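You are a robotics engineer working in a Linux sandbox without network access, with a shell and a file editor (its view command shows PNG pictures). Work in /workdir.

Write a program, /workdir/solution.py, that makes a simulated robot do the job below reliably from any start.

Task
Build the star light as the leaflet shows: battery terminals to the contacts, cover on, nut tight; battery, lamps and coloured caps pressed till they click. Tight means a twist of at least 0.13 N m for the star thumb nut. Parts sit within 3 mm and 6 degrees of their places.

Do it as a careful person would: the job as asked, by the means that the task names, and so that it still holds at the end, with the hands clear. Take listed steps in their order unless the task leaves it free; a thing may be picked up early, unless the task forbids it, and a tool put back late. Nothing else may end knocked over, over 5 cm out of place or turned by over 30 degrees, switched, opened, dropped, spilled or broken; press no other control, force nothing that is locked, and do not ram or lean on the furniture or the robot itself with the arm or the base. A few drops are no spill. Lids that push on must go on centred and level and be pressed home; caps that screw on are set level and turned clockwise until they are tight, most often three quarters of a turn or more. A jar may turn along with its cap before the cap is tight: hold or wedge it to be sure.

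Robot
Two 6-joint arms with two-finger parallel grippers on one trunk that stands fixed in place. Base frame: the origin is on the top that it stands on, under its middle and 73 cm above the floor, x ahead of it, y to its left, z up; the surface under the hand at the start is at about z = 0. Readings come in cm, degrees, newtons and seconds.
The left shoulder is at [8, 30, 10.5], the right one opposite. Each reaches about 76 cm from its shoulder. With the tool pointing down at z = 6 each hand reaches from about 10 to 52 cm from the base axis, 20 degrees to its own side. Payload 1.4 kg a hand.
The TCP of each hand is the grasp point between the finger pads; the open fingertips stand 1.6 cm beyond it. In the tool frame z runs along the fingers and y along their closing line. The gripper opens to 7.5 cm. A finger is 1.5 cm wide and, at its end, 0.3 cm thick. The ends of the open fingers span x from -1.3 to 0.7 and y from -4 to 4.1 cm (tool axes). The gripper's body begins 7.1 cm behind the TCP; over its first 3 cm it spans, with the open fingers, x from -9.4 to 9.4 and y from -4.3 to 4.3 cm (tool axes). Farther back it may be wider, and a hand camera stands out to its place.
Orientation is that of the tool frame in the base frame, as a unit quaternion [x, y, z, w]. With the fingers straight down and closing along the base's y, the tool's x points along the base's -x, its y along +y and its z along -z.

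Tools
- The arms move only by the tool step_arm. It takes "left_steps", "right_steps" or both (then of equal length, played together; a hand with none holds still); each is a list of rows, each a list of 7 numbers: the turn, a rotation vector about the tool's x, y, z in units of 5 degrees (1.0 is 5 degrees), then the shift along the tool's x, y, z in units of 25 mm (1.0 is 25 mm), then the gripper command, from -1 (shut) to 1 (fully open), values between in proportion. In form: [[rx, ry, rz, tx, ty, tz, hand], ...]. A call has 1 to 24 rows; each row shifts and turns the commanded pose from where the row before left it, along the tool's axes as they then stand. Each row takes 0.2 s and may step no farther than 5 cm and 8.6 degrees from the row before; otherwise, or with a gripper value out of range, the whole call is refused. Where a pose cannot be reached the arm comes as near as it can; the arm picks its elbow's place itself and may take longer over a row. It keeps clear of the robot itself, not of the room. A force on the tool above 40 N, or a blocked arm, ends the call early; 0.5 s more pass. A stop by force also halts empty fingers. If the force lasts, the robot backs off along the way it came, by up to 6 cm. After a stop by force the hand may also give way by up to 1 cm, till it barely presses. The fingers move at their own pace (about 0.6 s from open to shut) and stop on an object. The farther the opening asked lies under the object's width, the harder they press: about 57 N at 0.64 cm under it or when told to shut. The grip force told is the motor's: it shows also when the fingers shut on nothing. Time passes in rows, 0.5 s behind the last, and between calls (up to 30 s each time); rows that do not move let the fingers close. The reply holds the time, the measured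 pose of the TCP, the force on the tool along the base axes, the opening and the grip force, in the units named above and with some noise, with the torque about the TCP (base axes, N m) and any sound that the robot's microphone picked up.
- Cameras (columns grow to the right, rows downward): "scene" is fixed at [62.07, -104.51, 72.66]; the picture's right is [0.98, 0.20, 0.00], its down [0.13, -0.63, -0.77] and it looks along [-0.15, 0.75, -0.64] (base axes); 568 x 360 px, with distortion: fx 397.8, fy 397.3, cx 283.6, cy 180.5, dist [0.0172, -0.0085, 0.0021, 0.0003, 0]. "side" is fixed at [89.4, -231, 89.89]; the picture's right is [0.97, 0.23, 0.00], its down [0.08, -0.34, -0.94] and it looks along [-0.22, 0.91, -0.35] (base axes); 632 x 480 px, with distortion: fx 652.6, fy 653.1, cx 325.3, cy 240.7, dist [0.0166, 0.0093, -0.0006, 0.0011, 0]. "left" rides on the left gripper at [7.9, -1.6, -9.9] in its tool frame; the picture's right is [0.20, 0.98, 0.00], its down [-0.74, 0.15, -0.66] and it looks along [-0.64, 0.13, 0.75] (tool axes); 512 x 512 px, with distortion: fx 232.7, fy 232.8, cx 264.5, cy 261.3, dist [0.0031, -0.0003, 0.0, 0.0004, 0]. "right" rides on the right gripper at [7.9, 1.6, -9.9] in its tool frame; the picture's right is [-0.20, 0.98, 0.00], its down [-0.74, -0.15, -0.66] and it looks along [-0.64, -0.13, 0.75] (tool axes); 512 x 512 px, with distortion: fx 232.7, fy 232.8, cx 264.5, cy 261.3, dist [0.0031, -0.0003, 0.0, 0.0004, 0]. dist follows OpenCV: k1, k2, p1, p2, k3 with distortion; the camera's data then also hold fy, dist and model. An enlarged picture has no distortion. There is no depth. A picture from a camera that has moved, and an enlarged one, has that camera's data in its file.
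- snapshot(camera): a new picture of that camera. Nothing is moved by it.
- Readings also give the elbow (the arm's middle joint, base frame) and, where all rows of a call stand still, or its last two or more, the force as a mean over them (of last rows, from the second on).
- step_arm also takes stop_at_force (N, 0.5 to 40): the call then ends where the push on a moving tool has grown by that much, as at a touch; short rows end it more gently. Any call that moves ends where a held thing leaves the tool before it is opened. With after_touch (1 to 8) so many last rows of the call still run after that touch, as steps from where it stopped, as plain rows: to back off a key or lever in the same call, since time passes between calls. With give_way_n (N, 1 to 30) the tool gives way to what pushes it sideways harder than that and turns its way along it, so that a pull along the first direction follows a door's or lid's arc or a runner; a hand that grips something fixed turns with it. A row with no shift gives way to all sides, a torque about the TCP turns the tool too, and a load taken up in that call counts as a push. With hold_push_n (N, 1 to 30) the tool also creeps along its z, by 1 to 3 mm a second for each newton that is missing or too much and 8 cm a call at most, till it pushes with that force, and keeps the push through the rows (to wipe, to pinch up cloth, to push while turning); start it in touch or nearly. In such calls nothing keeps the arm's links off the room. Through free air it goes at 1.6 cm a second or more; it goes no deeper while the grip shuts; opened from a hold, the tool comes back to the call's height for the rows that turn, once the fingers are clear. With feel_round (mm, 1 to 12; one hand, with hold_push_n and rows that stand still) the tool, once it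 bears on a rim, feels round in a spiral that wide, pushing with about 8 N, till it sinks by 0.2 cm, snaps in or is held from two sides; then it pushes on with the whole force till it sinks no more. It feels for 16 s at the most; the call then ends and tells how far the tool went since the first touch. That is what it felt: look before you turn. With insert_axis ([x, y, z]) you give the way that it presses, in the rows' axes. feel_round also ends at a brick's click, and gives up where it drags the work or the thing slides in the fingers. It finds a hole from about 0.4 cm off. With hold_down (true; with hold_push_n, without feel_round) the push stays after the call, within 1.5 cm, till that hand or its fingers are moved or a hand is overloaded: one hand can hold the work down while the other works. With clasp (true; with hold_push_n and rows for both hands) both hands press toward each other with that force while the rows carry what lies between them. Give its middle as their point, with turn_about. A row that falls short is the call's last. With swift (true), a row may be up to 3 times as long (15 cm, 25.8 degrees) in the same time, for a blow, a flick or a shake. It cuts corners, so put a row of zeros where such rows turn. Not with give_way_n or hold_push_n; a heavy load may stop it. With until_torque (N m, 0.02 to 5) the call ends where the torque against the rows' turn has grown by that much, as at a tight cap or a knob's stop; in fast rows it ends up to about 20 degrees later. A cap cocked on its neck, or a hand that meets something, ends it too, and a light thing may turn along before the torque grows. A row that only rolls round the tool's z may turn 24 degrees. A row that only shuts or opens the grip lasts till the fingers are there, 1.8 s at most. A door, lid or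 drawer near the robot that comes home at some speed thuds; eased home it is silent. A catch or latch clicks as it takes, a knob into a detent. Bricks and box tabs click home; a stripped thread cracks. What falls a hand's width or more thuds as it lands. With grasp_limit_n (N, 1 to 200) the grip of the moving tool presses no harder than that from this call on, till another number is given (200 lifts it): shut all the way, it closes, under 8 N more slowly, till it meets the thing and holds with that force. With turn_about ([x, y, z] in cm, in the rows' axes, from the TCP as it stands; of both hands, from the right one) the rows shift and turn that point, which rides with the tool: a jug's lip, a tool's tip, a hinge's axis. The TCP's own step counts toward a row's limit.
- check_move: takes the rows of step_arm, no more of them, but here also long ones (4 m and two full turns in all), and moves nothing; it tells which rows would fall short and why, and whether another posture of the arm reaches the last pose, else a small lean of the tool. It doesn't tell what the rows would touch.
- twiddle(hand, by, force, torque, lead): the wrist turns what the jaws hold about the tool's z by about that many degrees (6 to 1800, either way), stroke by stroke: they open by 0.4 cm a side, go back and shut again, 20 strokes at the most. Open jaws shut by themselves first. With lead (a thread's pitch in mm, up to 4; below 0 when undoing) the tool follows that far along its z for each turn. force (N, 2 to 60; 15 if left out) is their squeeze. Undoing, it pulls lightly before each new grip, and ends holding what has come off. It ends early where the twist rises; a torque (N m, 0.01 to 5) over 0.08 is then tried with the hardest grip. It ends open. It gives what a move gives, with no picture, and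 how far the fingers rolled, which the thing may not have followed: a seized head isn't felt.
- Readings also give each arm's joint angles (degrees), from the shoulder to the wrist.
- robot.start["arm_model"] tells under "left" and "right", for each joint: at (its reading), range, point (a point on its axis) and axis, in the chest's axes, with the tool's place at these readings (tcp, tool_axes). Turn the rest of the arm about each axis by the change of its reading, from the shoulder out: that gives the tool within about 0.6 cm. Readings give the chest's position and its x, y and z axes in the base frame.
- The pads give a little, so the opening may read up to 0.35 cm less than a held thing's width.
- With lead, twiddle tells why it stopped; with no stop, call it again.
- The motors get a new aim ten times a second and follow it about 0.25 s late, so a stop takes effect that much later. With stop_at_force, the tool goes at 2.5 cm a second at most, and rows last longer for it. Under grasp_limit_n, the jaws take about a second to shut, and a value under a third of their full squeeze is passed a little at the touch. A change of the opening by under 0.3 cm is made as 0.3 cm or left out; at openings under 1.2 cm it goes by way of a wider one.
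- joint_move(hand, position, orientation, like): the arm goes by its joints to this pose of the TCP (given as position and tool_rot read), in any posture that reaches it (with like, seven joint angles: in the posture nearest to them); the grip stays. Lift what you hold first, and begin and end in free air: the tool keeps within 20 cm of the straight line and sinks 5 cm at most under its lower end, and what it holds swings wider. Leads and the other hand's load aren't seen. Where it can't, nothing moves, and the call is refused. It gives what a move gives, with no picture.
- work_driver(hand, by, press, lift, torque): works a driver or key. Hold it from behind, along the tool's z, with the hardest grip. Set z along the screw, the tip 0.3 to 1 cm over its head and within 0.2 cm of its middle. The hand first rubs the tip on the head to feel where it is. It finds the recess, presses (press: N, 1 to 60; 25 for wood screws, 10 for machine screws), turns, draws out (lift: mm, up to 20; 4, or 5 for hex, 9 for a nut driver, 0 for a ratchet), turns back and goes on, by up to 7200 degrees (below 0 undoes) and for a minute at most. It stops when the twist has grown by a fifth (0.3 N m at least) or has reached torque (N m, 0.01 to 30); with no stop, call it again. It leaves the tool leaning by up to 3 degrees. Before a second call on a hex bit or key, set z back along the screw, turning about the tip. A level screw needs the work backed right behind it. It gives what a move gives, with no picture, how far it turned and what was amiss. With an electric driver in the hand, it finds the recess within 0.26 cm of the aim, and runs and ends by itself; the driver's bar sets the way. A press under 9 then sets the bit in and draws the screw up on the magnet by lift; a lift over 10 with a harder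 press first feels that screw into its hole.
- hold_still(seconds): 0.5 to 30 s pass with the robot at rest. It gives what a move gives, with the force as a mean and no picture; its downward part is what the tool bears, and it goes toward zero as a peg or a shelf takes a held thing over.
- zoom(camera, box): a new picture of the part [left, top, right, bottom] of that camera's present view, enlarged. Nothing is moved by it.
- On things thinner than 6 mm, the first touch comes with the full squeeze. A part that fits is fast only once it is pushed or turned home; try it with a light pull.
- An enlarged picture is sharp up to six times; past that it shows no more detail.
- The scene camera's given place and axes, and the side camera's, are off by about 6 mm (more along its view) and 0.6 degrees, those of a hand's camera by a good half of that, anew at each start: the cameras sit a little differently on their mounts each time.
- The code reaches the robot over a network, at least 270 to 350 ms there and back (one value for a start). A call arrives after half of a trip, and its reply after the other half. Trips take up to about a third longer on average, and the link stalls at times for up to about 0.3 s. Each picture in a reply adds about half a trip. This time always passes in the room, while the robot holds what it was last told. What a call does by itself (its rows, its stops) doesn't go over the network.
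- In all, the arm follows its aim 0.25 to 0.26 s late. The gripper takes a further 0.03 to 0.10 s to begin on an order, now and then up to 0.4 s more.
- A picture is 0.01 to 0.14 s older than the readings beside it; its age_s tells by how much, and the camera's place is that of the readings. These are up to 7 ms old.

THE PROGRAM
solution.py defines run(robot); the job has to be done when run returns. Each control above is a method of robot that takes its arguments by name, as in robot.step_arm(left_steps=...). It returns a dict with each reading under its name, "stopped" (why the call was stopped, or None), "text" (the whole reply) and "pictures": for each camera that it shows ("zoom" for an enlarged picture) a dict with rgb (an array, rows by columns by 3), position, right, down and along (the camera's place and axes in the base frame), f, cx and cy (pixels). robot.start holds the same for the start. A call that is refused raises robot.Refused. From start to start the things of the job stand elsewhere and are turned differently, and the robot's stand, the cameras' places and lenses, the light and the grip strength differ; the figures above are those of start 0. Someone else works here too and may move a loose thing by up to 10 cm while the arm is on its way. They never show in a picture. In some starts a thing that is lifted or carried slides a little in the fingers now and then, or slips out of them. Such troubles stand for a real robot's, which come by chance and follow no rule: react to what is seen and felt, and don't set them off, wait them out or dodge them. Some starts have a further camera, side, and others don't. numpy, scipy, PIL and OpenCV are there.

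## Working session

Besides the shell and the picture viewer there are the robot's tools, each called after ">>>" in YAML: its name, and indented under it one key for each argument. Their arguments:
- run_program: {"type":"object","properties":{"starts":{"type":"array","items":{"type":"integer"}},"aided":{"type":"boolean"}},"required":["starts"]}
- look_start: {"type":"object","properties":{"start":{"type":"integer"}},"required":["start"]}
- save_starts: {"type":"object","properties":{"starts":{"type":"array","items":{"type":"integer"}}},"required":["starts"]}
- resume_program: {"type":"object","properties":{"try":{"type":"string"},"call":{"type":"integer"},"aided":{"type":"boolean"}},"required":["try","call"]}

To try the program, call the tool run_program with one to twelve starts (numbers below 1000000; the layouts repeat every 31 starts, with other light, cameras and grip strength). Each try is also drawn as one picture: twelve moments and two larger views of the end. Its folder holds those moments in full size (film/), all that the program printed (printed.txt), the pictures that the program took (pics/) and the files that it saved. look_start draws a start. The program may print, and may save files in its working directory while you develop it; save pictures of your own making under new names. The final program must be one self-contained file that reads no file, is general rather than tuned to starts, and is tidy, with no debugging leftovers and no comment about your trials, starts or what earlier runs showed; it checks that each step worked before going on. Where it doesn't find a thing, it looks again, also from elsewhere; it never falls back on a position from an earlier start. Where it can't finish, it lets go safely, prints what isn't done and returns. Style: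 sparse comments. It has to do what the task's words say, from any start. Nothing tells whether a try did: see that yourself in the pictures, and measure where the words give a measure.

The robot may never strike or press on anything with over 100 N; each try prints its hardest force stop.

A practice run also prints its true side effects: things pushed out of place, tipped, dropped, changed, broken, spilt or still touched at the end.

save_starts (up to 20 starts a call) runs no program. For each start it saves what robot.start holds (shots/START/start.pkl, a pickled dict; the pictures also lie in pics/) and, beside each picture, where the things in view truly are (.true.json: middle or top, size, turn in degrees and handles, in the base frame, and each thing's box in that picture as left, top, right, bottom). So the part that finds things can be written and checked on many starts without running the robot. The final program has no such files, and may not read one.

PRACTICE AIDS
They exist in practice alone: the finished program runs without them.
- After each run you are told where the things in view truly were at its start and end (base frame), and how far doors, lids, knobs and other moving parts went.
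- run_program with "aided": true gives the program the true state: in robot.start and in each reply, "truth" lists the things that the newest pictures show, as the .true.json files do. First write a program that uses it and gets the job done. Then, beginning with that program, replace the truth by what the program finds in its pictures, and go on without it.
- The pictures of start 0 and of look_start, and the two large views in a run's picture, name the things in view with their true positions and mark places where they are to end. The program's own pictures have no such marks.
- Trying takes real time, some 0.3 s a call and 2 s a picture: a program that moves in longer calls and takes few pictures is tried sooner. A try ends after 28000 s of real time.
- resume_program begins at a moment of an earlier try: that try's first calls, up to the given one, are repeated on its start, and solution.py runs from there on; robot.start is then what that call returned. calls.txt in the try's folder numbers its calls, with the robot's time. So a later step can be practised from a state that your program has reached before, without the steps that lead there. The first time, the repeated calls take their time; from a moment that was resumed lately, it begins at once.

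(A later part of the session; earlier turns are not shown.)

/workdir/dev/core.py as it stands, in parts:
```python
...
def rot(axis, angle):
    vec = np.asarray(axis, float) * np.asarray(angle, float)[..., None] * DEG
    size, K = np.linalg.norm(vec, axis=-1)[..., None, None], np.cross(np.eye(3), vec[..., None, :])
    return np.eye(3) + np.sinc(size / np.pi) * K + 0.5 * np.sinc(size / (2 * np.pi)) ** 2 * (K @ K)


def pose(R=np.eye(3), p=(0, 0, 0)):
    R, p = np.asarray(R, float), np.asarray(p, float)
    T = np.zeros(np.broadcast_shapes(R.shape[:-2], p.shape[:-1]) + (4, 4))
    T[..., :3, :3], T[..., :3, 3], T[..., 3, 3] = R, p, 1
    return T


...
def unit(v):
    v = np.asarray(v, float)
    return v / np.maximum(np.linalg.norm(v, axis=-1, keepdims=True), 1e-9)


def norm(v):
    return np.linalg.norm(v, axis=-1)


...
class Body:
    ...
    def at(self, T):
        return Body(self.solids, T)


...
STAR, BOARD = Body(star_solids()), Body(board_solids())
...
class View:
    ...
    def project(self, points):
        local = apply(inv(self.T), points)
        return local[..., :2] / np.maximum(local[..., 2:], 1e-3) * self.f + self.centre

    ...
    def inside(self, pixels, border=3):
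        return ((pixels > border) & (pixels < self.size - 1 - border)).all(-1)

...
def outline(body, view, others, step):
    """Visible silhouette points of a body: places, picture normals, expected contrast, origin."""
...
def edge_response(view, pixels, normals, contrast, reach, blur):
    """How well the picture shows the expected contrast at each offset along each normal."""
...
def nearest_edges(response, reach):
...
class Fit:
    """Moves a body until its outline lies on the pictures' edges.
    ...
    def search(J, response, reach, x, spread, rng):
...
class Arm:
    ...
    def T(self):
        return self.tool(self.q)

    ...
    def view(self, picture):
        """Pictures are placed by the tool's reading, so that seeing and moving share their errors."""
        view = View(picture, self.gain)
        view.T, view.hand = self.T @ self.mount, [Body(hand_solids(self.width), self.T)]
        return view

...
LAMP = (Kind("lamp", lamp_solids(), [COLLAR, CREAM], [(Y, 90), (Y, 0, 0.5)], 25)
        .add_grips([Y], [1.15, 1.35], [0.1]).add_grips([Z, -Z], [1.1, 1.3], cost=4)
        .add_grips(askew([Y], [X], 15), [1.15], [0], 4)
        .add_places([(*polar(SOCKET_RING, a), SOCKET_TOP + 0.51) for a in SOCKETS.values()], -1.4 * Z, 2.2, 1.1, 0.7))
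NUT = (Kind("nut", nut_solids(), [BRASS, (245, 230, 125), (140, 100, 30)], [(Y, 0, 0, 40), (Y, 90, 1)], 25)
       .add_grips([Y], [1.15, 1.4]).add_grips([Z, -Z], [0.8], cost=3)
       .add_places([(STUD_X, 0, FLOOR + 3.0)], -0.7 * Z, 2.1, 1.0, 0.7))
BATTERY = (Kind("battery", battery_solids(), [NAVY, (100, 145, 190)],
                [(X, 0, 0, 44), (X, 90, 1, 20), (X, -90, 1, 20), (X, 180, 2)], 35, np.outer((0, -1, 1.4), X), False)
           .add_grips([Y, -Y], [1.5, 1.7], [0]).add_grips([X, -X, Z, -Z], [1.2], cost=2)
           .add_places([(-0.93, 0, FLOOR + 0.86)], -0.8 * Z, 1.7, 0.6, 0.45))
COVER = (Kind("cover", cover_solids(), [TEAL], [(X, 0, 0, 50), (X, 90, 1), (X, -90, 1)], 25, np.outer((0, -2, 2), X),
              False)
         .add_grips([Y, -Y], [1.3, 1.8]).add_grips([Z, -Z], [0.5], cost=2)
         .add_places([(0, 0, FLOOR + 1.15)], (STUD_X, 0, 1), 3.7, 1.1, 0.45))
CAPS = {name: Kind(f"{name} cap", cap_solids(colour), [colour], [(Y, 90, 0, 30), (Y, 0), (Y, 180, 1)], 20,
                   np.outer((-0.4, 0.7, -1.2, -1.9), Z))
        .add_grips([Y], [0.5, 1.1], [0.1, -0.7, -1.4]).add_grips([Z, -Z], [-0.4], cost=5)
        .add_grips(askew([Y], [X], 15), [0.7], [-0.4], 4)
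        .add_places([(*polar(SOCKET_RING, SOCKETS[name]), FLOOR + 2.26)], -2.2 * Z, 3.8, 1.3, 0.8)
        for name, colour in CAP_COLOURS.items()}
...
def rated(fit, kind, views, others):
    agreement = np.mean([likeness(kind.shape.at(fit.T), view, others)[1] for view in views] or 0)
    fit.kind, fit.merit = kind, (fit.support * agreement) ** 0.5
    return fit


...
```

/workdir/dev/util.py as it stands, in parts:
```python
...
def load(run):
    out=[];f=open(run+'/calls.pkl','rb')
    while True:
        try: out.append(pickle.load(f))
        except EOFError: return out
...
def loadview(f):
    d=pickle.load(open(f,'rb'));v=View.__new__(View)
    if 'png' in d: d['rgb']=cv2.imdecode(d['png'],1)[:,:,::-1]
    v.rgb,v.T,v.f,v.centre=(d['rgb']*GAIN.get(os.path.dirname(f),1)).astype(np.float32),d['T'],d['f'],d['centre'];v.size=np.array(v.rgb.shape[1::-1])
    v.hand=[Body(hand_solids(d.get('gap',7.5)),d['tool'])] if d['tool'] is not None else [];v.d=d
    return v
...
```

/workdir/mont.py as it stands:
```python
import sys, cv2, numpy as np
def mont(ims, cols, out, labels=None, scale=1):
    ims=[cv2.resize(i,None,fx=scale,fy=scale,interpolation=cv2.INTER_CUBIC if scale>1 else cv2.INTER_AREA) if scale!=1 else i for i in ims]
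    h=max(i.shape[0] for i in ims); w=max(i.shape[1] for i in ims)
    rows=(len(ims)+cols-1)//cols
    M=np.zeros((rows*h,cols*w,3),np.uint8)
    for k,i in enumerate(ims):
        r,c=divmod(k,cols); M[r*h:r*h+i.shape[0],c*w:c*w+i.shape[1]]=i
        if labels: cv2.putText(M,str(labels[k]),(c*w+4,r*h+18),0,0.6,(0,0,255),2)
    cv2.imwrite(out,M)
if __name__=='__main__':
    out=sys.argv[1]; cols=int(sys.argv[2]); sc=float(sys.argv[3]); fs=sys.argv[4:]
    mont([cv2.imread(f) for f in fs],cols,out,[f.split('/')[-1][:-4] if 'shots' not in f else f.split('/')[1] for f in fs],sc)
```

View /workdir/m.png

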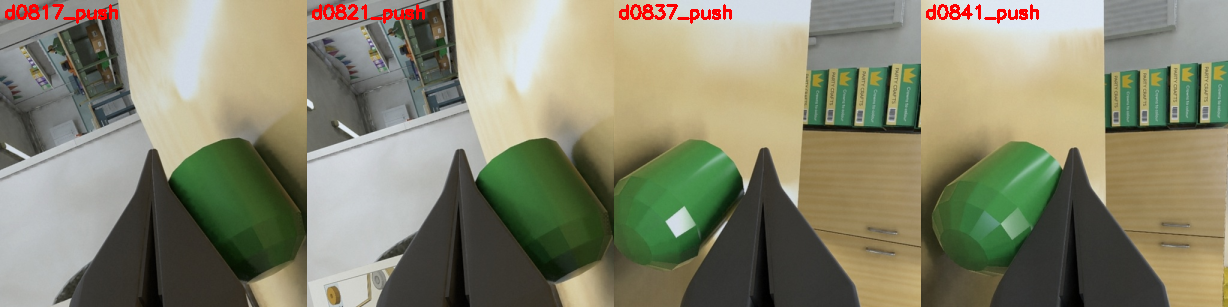

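```bash
cd /workdir && ./L 023_start14 "^.68[0-9] " 200 | grep -v "lower\|  dip \|CHECKP" | head -60; ls runs/023_start14/d06[89]* runs/023_start14/d07[0-2]* | grep jpg
```

```text
[683 1242s] sight 0.76 337 [ 0.11 0.4 -0.19 -0.6 0.06 0.82]
[683 1242s] sits red cap 0.83 0.73 [-0.03 -0.05 0.15 -2.06 1. -0.35]
[686 1248s] press 10 [-0.17 9.01 8.43] [ 4. 1. 12.2] 0.0
[687 1250s] press 17 [-0.18 8.91 8.27] [-2.1 -1.8 15.7] 0.0
[688 1252s] SOUND heard snap
[688 1252s] press 24 [-0.16 8.93 8.05] [-3.8 -2.2 23. ] 0.0
[689 1254s] pressed [-0.07 -0.02 0.04]
[693 1257s] sight 0.88 334 [ 0.12 0.48 -0.13 -0.39 0.06 0.89]
[693 1257s] sits red cap 0.81 0.7 [ 0.05 0.05 -0.01 -0.1 -0.71 -0.81]
[693 1257s] CHOOSE blue cap [21.38 7.47]
[696 1262s] confirm green cap 0.17 0.49 [ 0.02 -0.22 -1.43 27.19 -0.12 -0.08] [44.08 8.78 1.89] [-1. -0. 0.]
[697 1262s] confirm blue cap 0.07 0.51 [ -0.04 1.71 1.97 -152.85 0.06 -0.25] [26.95 13.94 2.84] [-1. -0. -0.]
[698 1262s] confirm blue cap 0.54 0.55 [-0.05 0.03 0.07 -0.23 0.02 -0. ] [26.85 13.94 2.9 ] [-1. -0. -0.]
[698 1262s] plan blue cap 16.6 open 4.28 width 3.83 True tool z [ 0.73 0.15 -0.66] y [0.29 0.82 0.5 ] [-1.13 1.71 0.53 -4.15 -2.44 39.03]
[701 1269s] confirm green cap 0.0 0.08 [0. 0. 0. 0. 0. 0.] [44.1 8.79 1.87] [-1. 0. 0.01]
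[702 1269s] confirm blue cap 0.15 0.37 [ 0.03 1.28 -0.48 -9.15 -0.27 0.05] [26.85 12.57 2.82] [-1. 0. 0.]
[703 1269s] cand battery [19.75 12.59 2.28] blue cap 0.05 0
[704 1269s] cand green cap [44.15 17.93 2.37] green cap 0.19 1
[705 1269s] cand green cap [35.09 16.96 2.37] green cap 0.18 1
[706 1269s] cand lamp [24.82 17.37 1.67] lamp 0.07 0
[707 1269s] cand lamp [32.65 7.97 1.67] lamp 0.2 0
[708 1269s] cand lamp [23.74 12.48 1.67] lamp 0.0 0
[709 1269s] confirm blue cap 0.38 0.38 [ 0.05 0.09 0.08 0.27 -0.04 -0.01] [26.74 12.49 2.77] [-1. 0. 0.]
[709 1269s] plan blue cap 5.8 open 5.43 width 3.83 True tool z [ 0.74 0.1 -0.67] y [0.18 0.92 0.34] [ -0.71 -1.19 -0.26 2.37 -1.04 -12.21]
[717 1300s] at grip [-0.02 -0.03 -0.38] [ 0.28 -0.19 -0.36] [8.7 1.2 0.4]
[718 1302s] closed 3.69 3.83 16.8 [ 0.08 -0.1 -0.39]
[719 1303s] bring blue cap [0.71 3.71] [-0.36 0.6 -0.71]
[722 1309s] in hand blue cap 0.39 0.27 [-0.37 0.05 0.01 -0.38 -0.22 -0.09] at [-0.55 0.05 0.66] 3.69
[722 1309s] or 0.76 0.75 [-0.67 0. -1.55 1.11 24.08 1.99]
[722 1309s] bring blue cap [3.65 6.65] [ 0.33 -0.12 -0.94]
[726 1319s] in hand blue cap 0.67 0.59 [ 0.01 -0.01 -0.02 0.11 -0.63 0.02] at [ 0.09 -0.01 -0.67] 3.69
[728 1319s] sight 0.75 597 [ 0.29 0.53 -0.21 0.03 0.15 0.61]
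[731 1326s] dip [ 1.32 -0.43 0. ] 1.16
[732 1328s] STOP step_arm stopped in row 5 (right hand): the force on the tool changed by as much as was asked; the commanded pose now lies on the row's line, as far along as the tool got
[732 1328s] dipped [ 1.49 -0.29 2.66] 2.7 [ 1. -1.4 1.4]
[733 1330s] sunk [ 1.75 -0.37 2.22] 2.35 [ 0.1 -2.1 5. ]
[734 1349s] felt [ 2.07 -0.44 0.82] 0.99 [ 1.7 -0.7 6.1]
[735 1366s] felt [ 2.32 -0.53 0.6 ] 0.99 [-0.6 6. 14.4]
[735 1366s] TROUBLE the blue cap did not go in
[737 1369s] bring blue cap [3.24 6.23] [ 0.34 -0.12 -0.93]
[740 1372s] in hand blue cap 0.35 0.21 [ 0.58 0.04 0. -0.22 -0.21 0. ] at [ 0.57 0.03 -0.33] 3.69
[740 1372s] or 0.63 0.51 [ -0.42 -0.03 -0.02 1.06 -52.28 2.3 ]
[740 1372s] bring blue cap [inf inf] [ 0.92 -0.27 -0.29]
[740 1372s] set down blue cap 1.9 [19. -5. 2.81] [-1. 0. 0.] [ 0.19 0.22 -0.96] [-0.94 0.34 0. ]
[747 1386s] survey [ -4.67 50.42 36.85 63.06 90.67 -102.62] ['green cap']
[748 1386s] cand green cap [43.54 8.41 2.37] green cap 0.67 1
[748 1386s] CHOOSE blue cap [24.61 1.92]
[751 1393s] confirm blue cap 0.52 0.64 [ 0.03 -0.65 -0.71 179.19 0.05 0.67] [18.79 -4.06 2.79] [-1. -0. -0.01]
[752 1393s] confirm blue cap 0.66 0.66 [ 0.04 0. 0.02 -0.03 0.08 -0.06] [18.8 -4.04 2.73] [-1. -0. -0.01]
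[752 1393s] plan blue cap 7.5 open 5.43 width 3.83 False tool z [ 0.34 0.61 -0.72] y [-0.87 0.49 0. ] [-0.08 0.64 0.11 -0.53 0.79 -0.53]
[756 1402s] at grip [ 0.1 0.07 -0.08] [ 0.17 -0.68 0.33] [-0.6 0.9 2.5]
[757 1404s] closed 3.82 3.83 16.0 [ 0.19 0.17 -0.11]
[758 1406s] set down blue cap 7.5 [19. -5. 2.81] [-1. 0. 0.] [ 0.14 -0.24 -0.96] [-0.87 -0. -0.5 ]
[763 1418s] CHOOSE blue cap [24.21 2.86]
[767 1426s] confirm blue cap 0.78 0.78 [ 0.05 0.28 -0.42 1.56 -0.25 -0. ] [19.03 -4.49 2.77] [-1. 0. 0.]
[767 1426s] plan blue cap 1.9 open 5.43 width 3.83 True tool z [-0.36 0.67 -0.65] y [-0.88 -0.48 -0. ] [-0.3 -0.3 0.36 1.24 0.22 1.04]
[771 1434s] at grip [-0. 0.01 0.01] [ 0.01 -0.19 0.23] [-0.8 -0.5 1.3]
[772 1436s] closed 3.82 3.83 16.8 [ 0.07 0.05 -0.17]
[773 1438s] bring blue cap [0.69 3.69] [ 0.63 -0.1 -0.77]
[776 1444s] in hand blue cap 0.56 0.36 [-0.01 -0.01 0.05 -0.05 0.1 0.01] at [-0.23 -0.01 0.5 ] 3.82
runs/023_start14/d0683_sight.jpg
runs/023_start14/d0683_sits.jpg
runs/023_start14/d0693_sight.jpg
runs/023_start14/d0693_sits.jpg
runs/023_start14/d0696_confirm.jpg
runs/023_start14/d0697_confirm.jpg
runs/023_start14/d0698_confirm.jpg
runs/023_start14/d0701_confirm.jpg
runs/023_start14/d0702_confirm.jpg
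runs/023_start14/d0709_confirm.jpg
runs/023_start14/d0722_hand.jpg
runs/023_start14/d0726_hand.jpg
runs/023_start14/d0728_sight.jpg
```

```bash
cd /workdir && R=runs/023_start14; python3 mont.py m.png 4 0.7 $R/d0697_confirm.jpg $R/d0698_confirm.jpg $R/d0702_confirm.jpg $R/d0709_confirm.jpg $R/d0722_hand.jpg $R/d0726_hand.jpg $R/d0740_hand.jpg $R/d0776_hand.jpg; grep -n "blue cap" $R/log.txt | head -8 | cut -c1-200
```

```text
8:[17 37s] survey [  5.56   0.5  117.89  71.73  47.55  42.83] ['battery', 'cover', 'nut', 'lamp', 'lamp', 'lamp', 'lamp', 'lamp', 'red cap', 'green cap', 'yellow cap', 'blue cap', 'pink cap']
17:[26 62s] survey [-15.87  27.81  61.38  61.23  89.64  45.44] ['lamp', 'red cap', 'green cap', 'yellow cap', 'blue cap', 'pink cap']
20:[29 62s] cand blue cap [25.58 12.4   2.37] blue cap 0.8 1
559:[693 1257s] CHOOSE blue cap [21.38  7.47]
561:[697 1262s] confirm blue cap 0.07 0.51 [  -0.04    1.71    1.97 -152.85    0.06   -0.25] [26.95 13.94  2.84] [-1. -0. -0.]
562:[698 1262s] confirm blue cap 0.54 0.55 [-0.05  0.03  0.07 -0.23  0.02 -0.  ] [26.85 13.94  2.9 ] [-1. -0. -0.]
563:[698 1262s] plan blue cap 16.6 open 4.28 width 3.83 True tool z [ 0.73  0.15 -0.66] y [0.29 0.82 0.5 ] [-1.13  1.71  0.53 -4.15 -2.44 39.03]
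565:[702 1269s] confirm blue cap 0.15 0.37 [ 0.03  1.28 -0.48 -9.15 -0.27  0.05] [26.85 12.57  2.82] [-1.  0.  0.]
```

View /workdir/m.png

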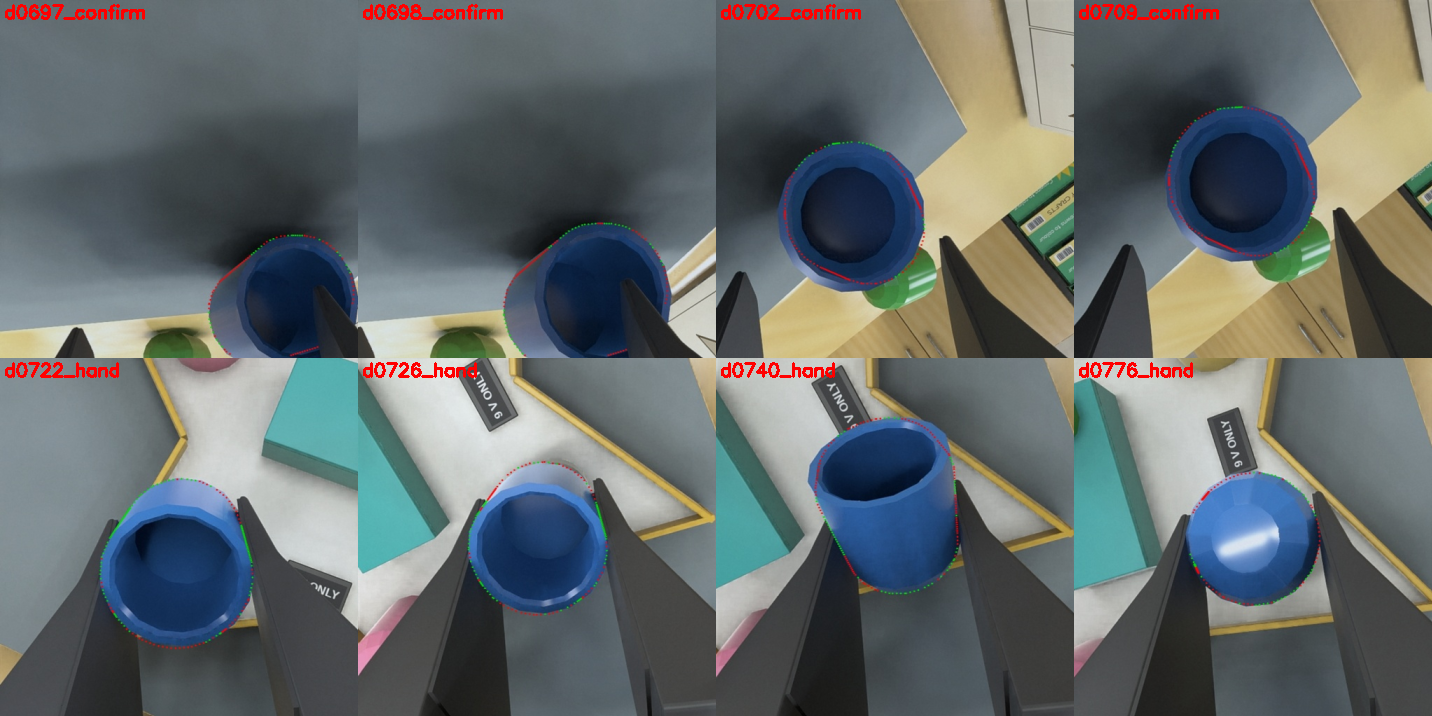

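```bash
cd /workdir && cat dev/util.py; ls dev/t3*.py dev/t4*.py; ls runs/02[23]*/d*_{confirm,found,hand}.pkl | wc -l; grep -l "\.pkl" dev/t3*.py dev/t4*.py
```

```text
import sys,json,glob,pickle,time
sys.path[:0]=['/workdir/dev','/workdir']
from core import *
import core
from mont import mont
np.set_printoptions(suppress=True,linewidth=200,precision=2)
def loadpic(p):
    c=json.load(open(p[:-4]+'.json'));c['rgb']=cv2.imread(p)[:,:,::-1].copy();return c
def load(run):
    out=[];f=open(run+'/calls.pkl','rb')
    while True:
        try: out.append(pickle.load(f))
        except EOFError: return out
def draw(v,bodies,others=(),sc=1,col=(0,0,255),step=5,im=None):
    if im is None: im=cv2.resize(u8(v),None,fx=sc,fy=sc,interpolation=cv2.INTER_CUBIC if sc>=1 else cv2.INTER_AREA)
    for b in bodies:
        P,n,c,_=outline(b,v,list(others),step)
        if not len(P): continue
        f,w=nearest_edges(edge_response(v,v.project(P),n,c,3,1.1),3);w=w/(1+(f/1.2)**2)**2
        for p,ww in zip((v.project(P)+.5)*sc-.5,w): cv2.circle(im,tuple(np.rint(p*16).astype(int)),10,(0,220,0) if ww>.25 else col,-1,cv2.LINE_AA,4)
    return im
def bundle(make,key,items,free,reaches=(6,4,3,3),psig=.2):
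    """items: [view,T,others,sigma,frame or None]; refines PRM[key][free] and poses"""
    n=len(free);P=core.PRM[key]
    X0=[it[1].copy() for it in items]
    for L in reaches:
        S=make();dS=[]
        for j in free: P[j]+=1e-3;dS.append(np.vstack([s.points for s in make()]));P[j]-=1e-3
        V0=np.vstack([s.points for s in S]);off=np.cumsum([0]+[len(s.points) for s in S]);B=[]
        for v,T,o,sg,F in items:
            pl,nn,c,src=outline(Body(S,T),v,o,4);F=pose(p=T[:3,3]) if F is None else F
            J=edge_jacobian(v,pl,nn,F);k,ia,ib=src[:,:3].astype(int).T;t=src[:,3:]
            K=np.array([((((d-V0)[off[k]+ia]*(1-t)+(d-V0)[off[k]+ib]*t)@T[:3,:3].T@F[:3,:3])*J[:,:3]).sum(1)*1e3 for d in dS]).T
            B.append((J,K,*nearest_edges(edge_response(v,v.project(pl),nn,c,L,1+L/24),L),F))
        x=np.zeros(n+6*len(items))
        for it in range(6):
            H=np.zeros((len(x),)*2);g=np.zeros(len(x));H[:n,:n]=np.eye(n)/psig**2;q=[]
            for i,(J,K,d,w,F) in enumerate(B):
                ix=np.r_[0:n,n+6*i:n+6*i+6];M=np.c_[K,J];r=d-M@x[ix];W=w/(1+(r/max(1,L/(2+it)))**2)**2
                H[np.ix_(ix,ix)]+=M.T@(M*W[:,None]);g[ix]+=M.T@(W*d);e=untwist(inv(F)@items[i][1]@inv(X0[i])@F);s=np.array(items[i][3])
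                H[ix[n:],ix[n:]]+=9/s**2;g[ix[n:]]-=9*e/s**2;q.append(W.mean())
            x=np.linalg.solve(H,g)
        for a,j in enumerate(free): P[j]+=x[a]
        for i,it in enumerate(items): F=B[i][4];it[1]=F@twist(x[n+6*i:n+6*i+6])@inv(F)@it[1]
    print(key,np.round(P,3).tolist(),'support',np.round(np.mean(q),2))
GAIN=pickle.load(open('/workdir/dev/gain.pkl','rb'))
def u8(v): return np.clip(v.rgb[:,:,::-1],0,255).astype(np.uint8)
def loadview(f):
    d=pickle.load(open(f,'rb'));v=View.__new__(View)
    if 'png' in d: d['rgb']=cv2.imdecode(d['png'],1)[:,:,::-1]
    v.rgb,v.T,v.f,v.centre=(d['rgb']*GAIN.get(os.path.dirname(f),1)).astype(np.float32),d['T'],d['f'],d['centre'];v.size=np.array(v.rgb.shape[1::-1])
    v.hand=[Body(hand_solids(d.get('gap',7.5)),d['tool'])] if d['tool'] is not None else [];v.d=d
    return v
def kind_of(name):
    if 'cap' in name: return CAPS[name.split()[0]]
    return {'push-in lamp':LAMP,'star thumb nut':NUT,'block battery':BATTERY,'star battery cover':COVER}.get(name)
def true_kit(run):
    s=int(run.split('start')[1].split('/')[0].split('_')[0])%31
    return pose(rot(Z,-45),{13:(39.04,-21.76,0),17:(35.54,-25.26,0),27:(39.04,-21.76,0),28:(39.04,-21.76,0)}.get(s,(42.54,-18.26,0)))
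G0=stamp(np.zeros(CELLS,np.float32),KIT)
dev/t3.py
dev/t30.py
dev/t31.py
dev/t32.py
dev/t33.py
dev/t34.py
dev/t35.py
dev/t36.py
dev/t37.py
dev/t38.py
dev/t39.py
dev/t4.py
dev/t40.py
dev/t41.py
dev/t42.py
745
dev/t3.py
dev/t34.py
dev/t35.py
dev/t38.py
dev/t4.py
```

```bash
cd /workdir/dev && cat > t43.py <<'EOF'
from util import *
def mouth(body,view,others):
    places, normals, contrast, origin = outline(body, view, others, 3)
    inner = origin[:, 0] == 1
    if inner.sum()<5: return 0,0
    r=edge_response(view, view.project(places[inner]), normals[inner], contrast[inner], 3, 1)
    s=nearest_edges(r, 3)[1]
    return round(float(s.mean()),2),round(float(inner.mean()),2)
KINDS={k.name:k for k in [LAMP,NUT,BATTERY,COVER,*CAPS.values()]}
out=[]
for f in sorted(glob.glob('/workdir/runs/02[23]*/d*_*.pkl'))[int(sys.argv[1])::2]:
    tag=f.split('_')[-1][:-4]
    if tag not in('confirm','found','hand'): continue
    v=loadview(f);d=v.d;T=d['bodies'][0]
    px=v.project(T[:3,3])
    if not v.inside(px): continue
    name=d.get('kind')
    if not name:
        c=[n for n,B in d['parts'] if B is not None and np.allclose(B,T)] if tag=='found' else []
        name=c[0] if c else None
    if not name and tag=='hand':
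        txt=open(os.path.dirname(f)+'/log.txt').read();n=int(os.path.basename(f)[1:5]);import re
        name=re.search(rf'\[{n} \d+s\] in hand (\D+) ',txt).group(1)
    if 'cap' not in name: continue
    kind=KINDS[name];others=[STAR,BOARD]+[KINDS[n].shape.at(B) for n,B in d['parts'] if B is not None and n!=name]
    res=[]
    for F in (T,T@pose(rot(X,180))):
        crop=v.crop(T[:3,3],2*kind.radius+4,22)
        sig=[.4,.4,.04,.7,.7,10] if tag!='hand' else [.5,.5,.5,10,10,10]
        fit=rated(Fit(kind.shape.at(F),[crop],others,sig,reaches=(16,8,4,3),step=4),kind,[crop],others)
        res.append((round(fit.merit,2),round(fit.support,2),mouth(kind.shape.at(fit.T),crop,others)))
    print(f[14:-4],name[:5],'facing',round(float(unit(v.T[:3,3]-T[:3,3])@T[:3,2]),2),str(res).replace('np.float64',''),flush=True)
EOF
(python3 t43.py 0 > /tmp/a0 2>&1 & python3 t43.py 1 > /tmp/a1 2>&1; wait); sort /tmp/a0 /tmp/a1 > /tmp/a; wc -l /tmp/a; python3 - <<'EOF'
import re
rows=[]
for l in open('/tmp/a'):
    m=re.match(r'(\S+) (.....) facing (\S+) (.*)',l)
    if not m: print(l);continue
    r=eval(m.group(4));rows.append((m.group(1),m.group(2),float(m.group(3)),r))
print('believed dome to camera, mouth of flipped > .35:')
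for n,c,f,r in rows:
    if f>0.2 and (r[1][2][0]>.35 or r[1][0]>r[0][0]): print(n,c,f,r)
print('believed mouth to camera')
for n,c,f,r in rows:
    if f<-0.2: print(n,c,f,r)
print(len(rows))
EOF
```

```text
155 /tmp/a
believed dome to camera, mouth of flipped > .35:
023_start14/d0722_hand blue  0.93 [(0.77, 0.78, (0, 0)), (0.77, 0.66, (0.58, 0.38))]
023_start14/d0726_hand blue  0.94 [(0.56, 0.42, (0, 0)), (0.58, 0.54, (0.61, 0.38))]
023_start14/d0740_hand blue  0.78 [(0.64, 0.54, (0, 0)), (0.67, 0.68, (0.52, 0.36))]
believed mouth to camera
022_start0/d0029_found pink  -0.44 [(0.82, 0.7, (0.47, 0.34)), (0.64, 0.48, (0, 0))]
022_start0/d0030_found blue  -0.48 [(0.83, 0.73, (0.51, 0.36)), (0.61, 0.46, (0, 0))]
022_start0/d0614_confirm pink  -0.78 [(0.71, 0.59, (0.37, 0.38)), (0.58, 0.55, (0, 0))]
022_start15/d0031_found pink  -0.39 [(0.84, 0.73, (0.51, 0.33)), (0.63, 0.45, (0, 0))]
022_start17/d0027_found red c -0.27 [(0.82, 0.75, (0.7, 0.38)), (0.59, 0.43, (0, 0))]
022_start6/d0026_found yello -0.55 [(0.82, 0.72, (0.53, 0.35)), (0.63, 0.48, (0, 0))]
022_start6/d0547_confirm yello -0.67 [(0.56, 0.55, (0.67, 0.37)), (0.48, 0.41, (0, 0))]
022_start6/d0590_confirm blue  -0.45 [(0.83, 0.72, (0.56, 0.36)), (0.63, 0.48, (0, 0))]
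022_start6/d0687_confirm yello -0.88 [(0.49, 0.52, (0.41, 0.4)), (0.44, 0.42, (0, 0))]
022_start6/d0688_confirm yello -0.88 [(0.47, 0.49, (0.4, 0.4)), (0.43, 0.41, (0, 0))]
022_start6/d0703_confirm yello -0.76 [(0.75, 0.66, (0.51, 0.37)), (0.51, 0.41, (0, 0))]
023_start14/d0029_found blue  -0.49 [(0.81, 0.68, (0, 0)), (0.66, 0.46, (0, 0))]
023_start14/d0642_confirm red c -0.63 [(0.8, 0.75, (0.52, 0.37)), (0.56, 0.45, (0, 0))]
023_start14/d0751_confirm blue  -0.9 [(0.61, 0.53, (0.34, 0.38)), (0.54, 0.61, (0, 0))]
023_start14/d0752_confirm blue  -0.9 [(0.64, 0.56, (0.33, 0.38)), (0.55, 0.62, (0, 0))]
155
```

```bash
cd /workdir/dev && grep "start14/d0\(69\|70\)" /tmp/a; python3 - <<'EOF'
import re,numpy as np
w=[]
for l in open('/tmp/a'):
    m=re.match(r'(\S+) (.....) facing (\S+) (.*)',l);r=eval(m.group(4))
    if float(m.group(3))>.2: w.append((r[1][2][0],round(r[0][0]-r[1][0],2),m.group(1)[4:]))
w.sort(reverse=True);print(w[:25]);print(sorted(w,key=lambda x:x[1])[:14])
EOF
```

```text
023_start14/d0696_confirm green facing 0.99 [((0.49), (0.5), (0, 0)), ((0.23), (0.19), (0.01, 0.46))]
023_start14/d0697_confirm blue  facing 0.83 [((0.49), (0.46), (0, 0)), ((0.24), (0.26), (0.14, 0.4))]
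023_start14/d0698_confirm blue  facing 0.83 [((0.51), (0.47), (0, 0)), ((0.23), (0.25), (0.1, 0.41))]
023_start14/d0701_confirm green facing 0.98 [((0.03), (0.02), (0, 0)), ((0.01), (0.01), (0.0, 0.39))]
023_start14/d0702_confirm blue  facing 0.93 [((0.36), (0.24), (0, 0)), ((0.35), (0.22), (0.22, 0.37))]
023_start14/d0709_confirm blue  facing 0.93 [((0.36), (0.25), (0, 0)), ((0.32), (0.2), (0.21, 0.37))]
[(0.61, -0.02, 'start14/d0726_hand'), (0.58, 0.0, 'start14/d0722_hand'), (0.52, -0.03, 'start14/d0740_hand'), (0.3, 0.59, 'start10/d0025_found'), (0.29, 0.49, 'start4/d0029_found'), (0.29, 0.34, 'start17/d0032_found'), (0.22, 0.01, 'start14/d0702_confirm'), (0.21, 0.46, 'start1/d0034_found'), (0.21, 0.04, 'start14/d0709_confirm'), (0.14, 0.25, 'start14/d0697_confirm'), (0.12, 0.48, 'start1/d0030_found'), (0.1, 0.28, 'start14/d0698_confirm'), (0.09, 0.61, 'start1/d0034_found'), (0.08, 0.47, 'start1/d0029_found'), (0.08, 0.45, 'start2/d0028_found'), (0.07, 0.42, 'start2/d0473_confirm'), (0.07, 0.33, 'start14/d0767_confirm'), (0.06, 0.51, 'start10/d0029_found'), (0.06, 0.33, 'start0/d0574_confirm'), (0.06, 0.19, 'start14/d0811_confirm'), (0.05, 0.38, 'start17/d0560_confirm'), (0.03, 0.47, 'start0/d0699_hand'), (0.02, 0.55, 'start2/d0029_found'), (0.02, 0.43, 'start10/d0027_found'), (0.01, 0.58, 'start1/d0028_found')]
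[(0.52, -0.03, 'start14/d0740_hand'), (0.61, -0.02, 'start14/d0726_hand'), (0.58, 0.0, 'start14/d0722_hand'), (0.22, 0.01, 'start14/d0702_confirm'), (0.0, 0.02, 'start14/d0701_confirm'), (0.21, 0.04, 'start14/d0709_confirm'), (0.0, 0.14, 'start14/d0030_found'), (0.0, 0.15, 'start14/d0821_confirm'), (0.0, 0.18, 'start2/d0596_confirm'), (0.06, 0.19, 'start14/d0811_confirm'), (0.0, 0.19, 'start14/d0865_confirm'), (0.01, 0.24, 'start6/d0509_confirm'), (0.14, 0.25, 'start14/d0697_confirm'), (0.0, 0.25, 'start17/d0673_confirm')]
```

```bash
cd /workdir/dev && cat > t44.py <<'EOF'
from util import *
import re
for run in sorted(glob.glob('/workdir/runs/02[23]*')):
    out=[]
    for l in open(run+'/log.txt'):
        m=re.match(r'\[(\d+) \d+s\] confirm (\D+) (\S+) (\S+) \[(.*?)\]',l)
        if not m: continue
        d=pickle.load(open(f'{run}/d{int(m[1]):04d}_confirm.pkl','rb'));T=d['start'];e=d['T'][:3,3]-T[:3,3];steep=unit(e)[2]
        ch=np.array(m[5].split(),float);s,mv=float(m[3]),float(m[4])
        if (steep<0.6 and s<.6) or s<0.35: out.append(f"{m[1]} {m[2][:4]} el{steep:.2f} d{norm(e):.0f} {s} {mv} {norm(ch[:3]):.1f}cm {norm(ch[3:]):.0f}")
    print(run[14:],' | '.join(out[:22]))
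EOF
python3 t44.py
```

```text
022_start0 33 batt el0.90 d18 0.16 0.76 1.9cm 165 | 265 lamp el0.54 d17 0.53 0.53 0.2cm 0 | 299 lamp el0.54 d17 0.53 0.5 0.1cm 1 | 338 lamp el0.42 d22 0.27 0.27 0.3cm 0 | 339 lamp el0.52 d16 0.51 0.49 0.1cm 1 | 391 lamp el0.42 d16 0.59 0.55 0.3cm 3 | 442 lamp el0.41 d16 0.56 0.54 0.2cm 2 | 520 pink el0.24 d24 0.49 0.51 0.5cm 0 | 667 gree el0.35 d15 0.42 0.34 0.2cm 1 | 668 gree el0.35 d15 0.43 0.37 0.2cm 0
022_start1 106 batt el0.90 d19 0.18 0.64 0.4cm 91
022_start10 257 lamp el0.51 d16 0.57 0.55 0.2cm 1 | 353 lamp el0.31 d25 0.16 0.37 0.1cm 14
022_start15 
022_start17 252 lamp el0.53 d17 0.43 0.4 0.2cm 1 | 289 lamp el0.57 d17 0.57 0.57 0.2cm 2 | 318 lamp el0.47 d16 0.58 0.58 0.1cm 1 | 433 lamp el0.48 d16 0.41 0.49 0.7cm 2 | 526 lamp el0.41 d15 0.47 0.48 0.2cm 1 | 673 gree el0.42 d15 0.57 0.47 0.4cm 2
022_start2 37 nut el0.93 d19 0.19 0.26 0.3cm 0 | 224 lamp el0.47 d16 0.59 0.63 0.2cm 0 | 238 lamp el0.48 d16 0.54 0.55 0.2cm 1 | 272 lamp el0.47 d16 0.48 0.48 0.2cm 0 | 356 lamp el0.48 d16 0.54 0.54 0.1cm 1 | 405 lamp el0.42 d16 0.56 0.55 0.2cm 2
022_start4 241 lamp el0.49 d16 0.56 0.57 0.3cm 0 | 267 lamp el0.89 d18 0.0 0.17 0.0cm 0 | 276 lamp el0.35 d24 0.44 0.34 0.4cm 1 | 277 lamp el0.45 d17 0.52 0.48 0.3cm 1 | 319 lamp el0.37 d26 0.33 0.3 0.2cm 1 | 320 lamp el0.53 d17 0.52 0.51 0.1cm 1 | 334 lamp el0.49 d16 0.48 0.48 0.2cm 1 | 351 lamp el0.49 d16 0.58 0.6 0.2cm 1 | 410 lamp el0.50 d16 0.45 0.44 0.2cm 1 | 458 lamp el0.44 d16 0.05 0.55 0.9cm 0 | 473 lamp el0.42 d16 0.55 0.55 0.1cm 2
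022_start6 230 lamp el0.50 d16 0.58 0.56 0.2cm 0 | 300 lamp el0.50 d16 0.59 0.58 0.1cm 0 | 349 lamp el0.21 d42 0.32 0.34 0.3cm 1 | 351 lamp el0.49 d16 0.54 0.53 0.4cm 1 | 404 lamp el0.51 d16 0.58 0.56 0.5cm 1 | 438 lamp el0.53 d17 0.47 0.39 0.2cm 0 | 470 lamp el0.42 d16 0.57 0.54 0.5cm 1 | 546 gree el0.33 d15 0.59 0.67 1.0cm 1 | 547 yell el0.26 d19 0.23 0.57 1.0cm 9 | 687 yell el0.43 d15 0.49 0.5 0.8cm 1 | 688 yell el0.45 d14 0.5 0.49 0.2cm 0
023_start1 174 lamp el0.50 d35 0.39 0.4 0.2cm 1 | 305 lamp el0.50 d16 0.56 0.55 0.1cm 1 | 342 lamp el0.43 d16 0.58 0.58 0.2cm 1 | 393 lamp el0.50 d17 0.59 0.56 0.4cm 1 | 427 lamp el0.90 d19 0.33 0.34 0.2cm 0
023_start10 26 batt el0.38 d63 0.59 0.72 0.8cm 172 | 50 batt el0.91 d19 0.22 0.78 1.1cm 175 | 384 lamp el0.53 d16 0.38 0.33 0.3cm 0
023_start14 239 lamp el0.91 d19 0.29 0.3 0.1cm 1 | 314 lamp el0.49 d16 0.53 0.52 0.3cm 1 | 357 lamp el0.66 d17 0.25 0.25 0.2cm 0 | 447 lamp el0.42 d15 0.53 0.52 0.1cm 2 | 507 lamp el0.99 d19 0.22 0.72 0.7cm 8 | 696 gree el0.15 d32 0.17 0.49 1.4cm 27 | 697 blue el0.27 d14 0.07 0.51 2.6cm 153 | 698 blue el0.24 d16 0.54 0.55 0.1cm 0 | 701 gree el0.20 d32 0.0 0.08 0.0cm 0 | 702 blue el0.37 d14 0.15 0.37 1.4cm 9 | 709 blue el0.37 d15 0.38 0.38 0.1cm 0 | 751 blue el0.46 d14 0.52 0.64 1.0cm 179 | 811 gree el0.33 d16 0.4 0.37 0.3cm 1 | 821 gree el0.36 d16 0.47 0.31 0.5cm 0 | 865 gree el0.36 d15 0.46 0.37 0.4cm 2
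023_start2 227 lamp el0.47 d16 0.55 0.59 0.2cm 1 | 265 lamp el0.48 d16 0.5 0.51 0.1cm 0 | 372 lamp el0.42 d16 0.58 0.6 0.4cm 1 | 430 lamp el0.42 d16 0.04 0.54 0.9cm 12 | 431 lamp el0.42 d16 0.58 0.58 0.0cm 0 | 596 gree el0.29 d15 0.51 0.53 0.3cm 1
```

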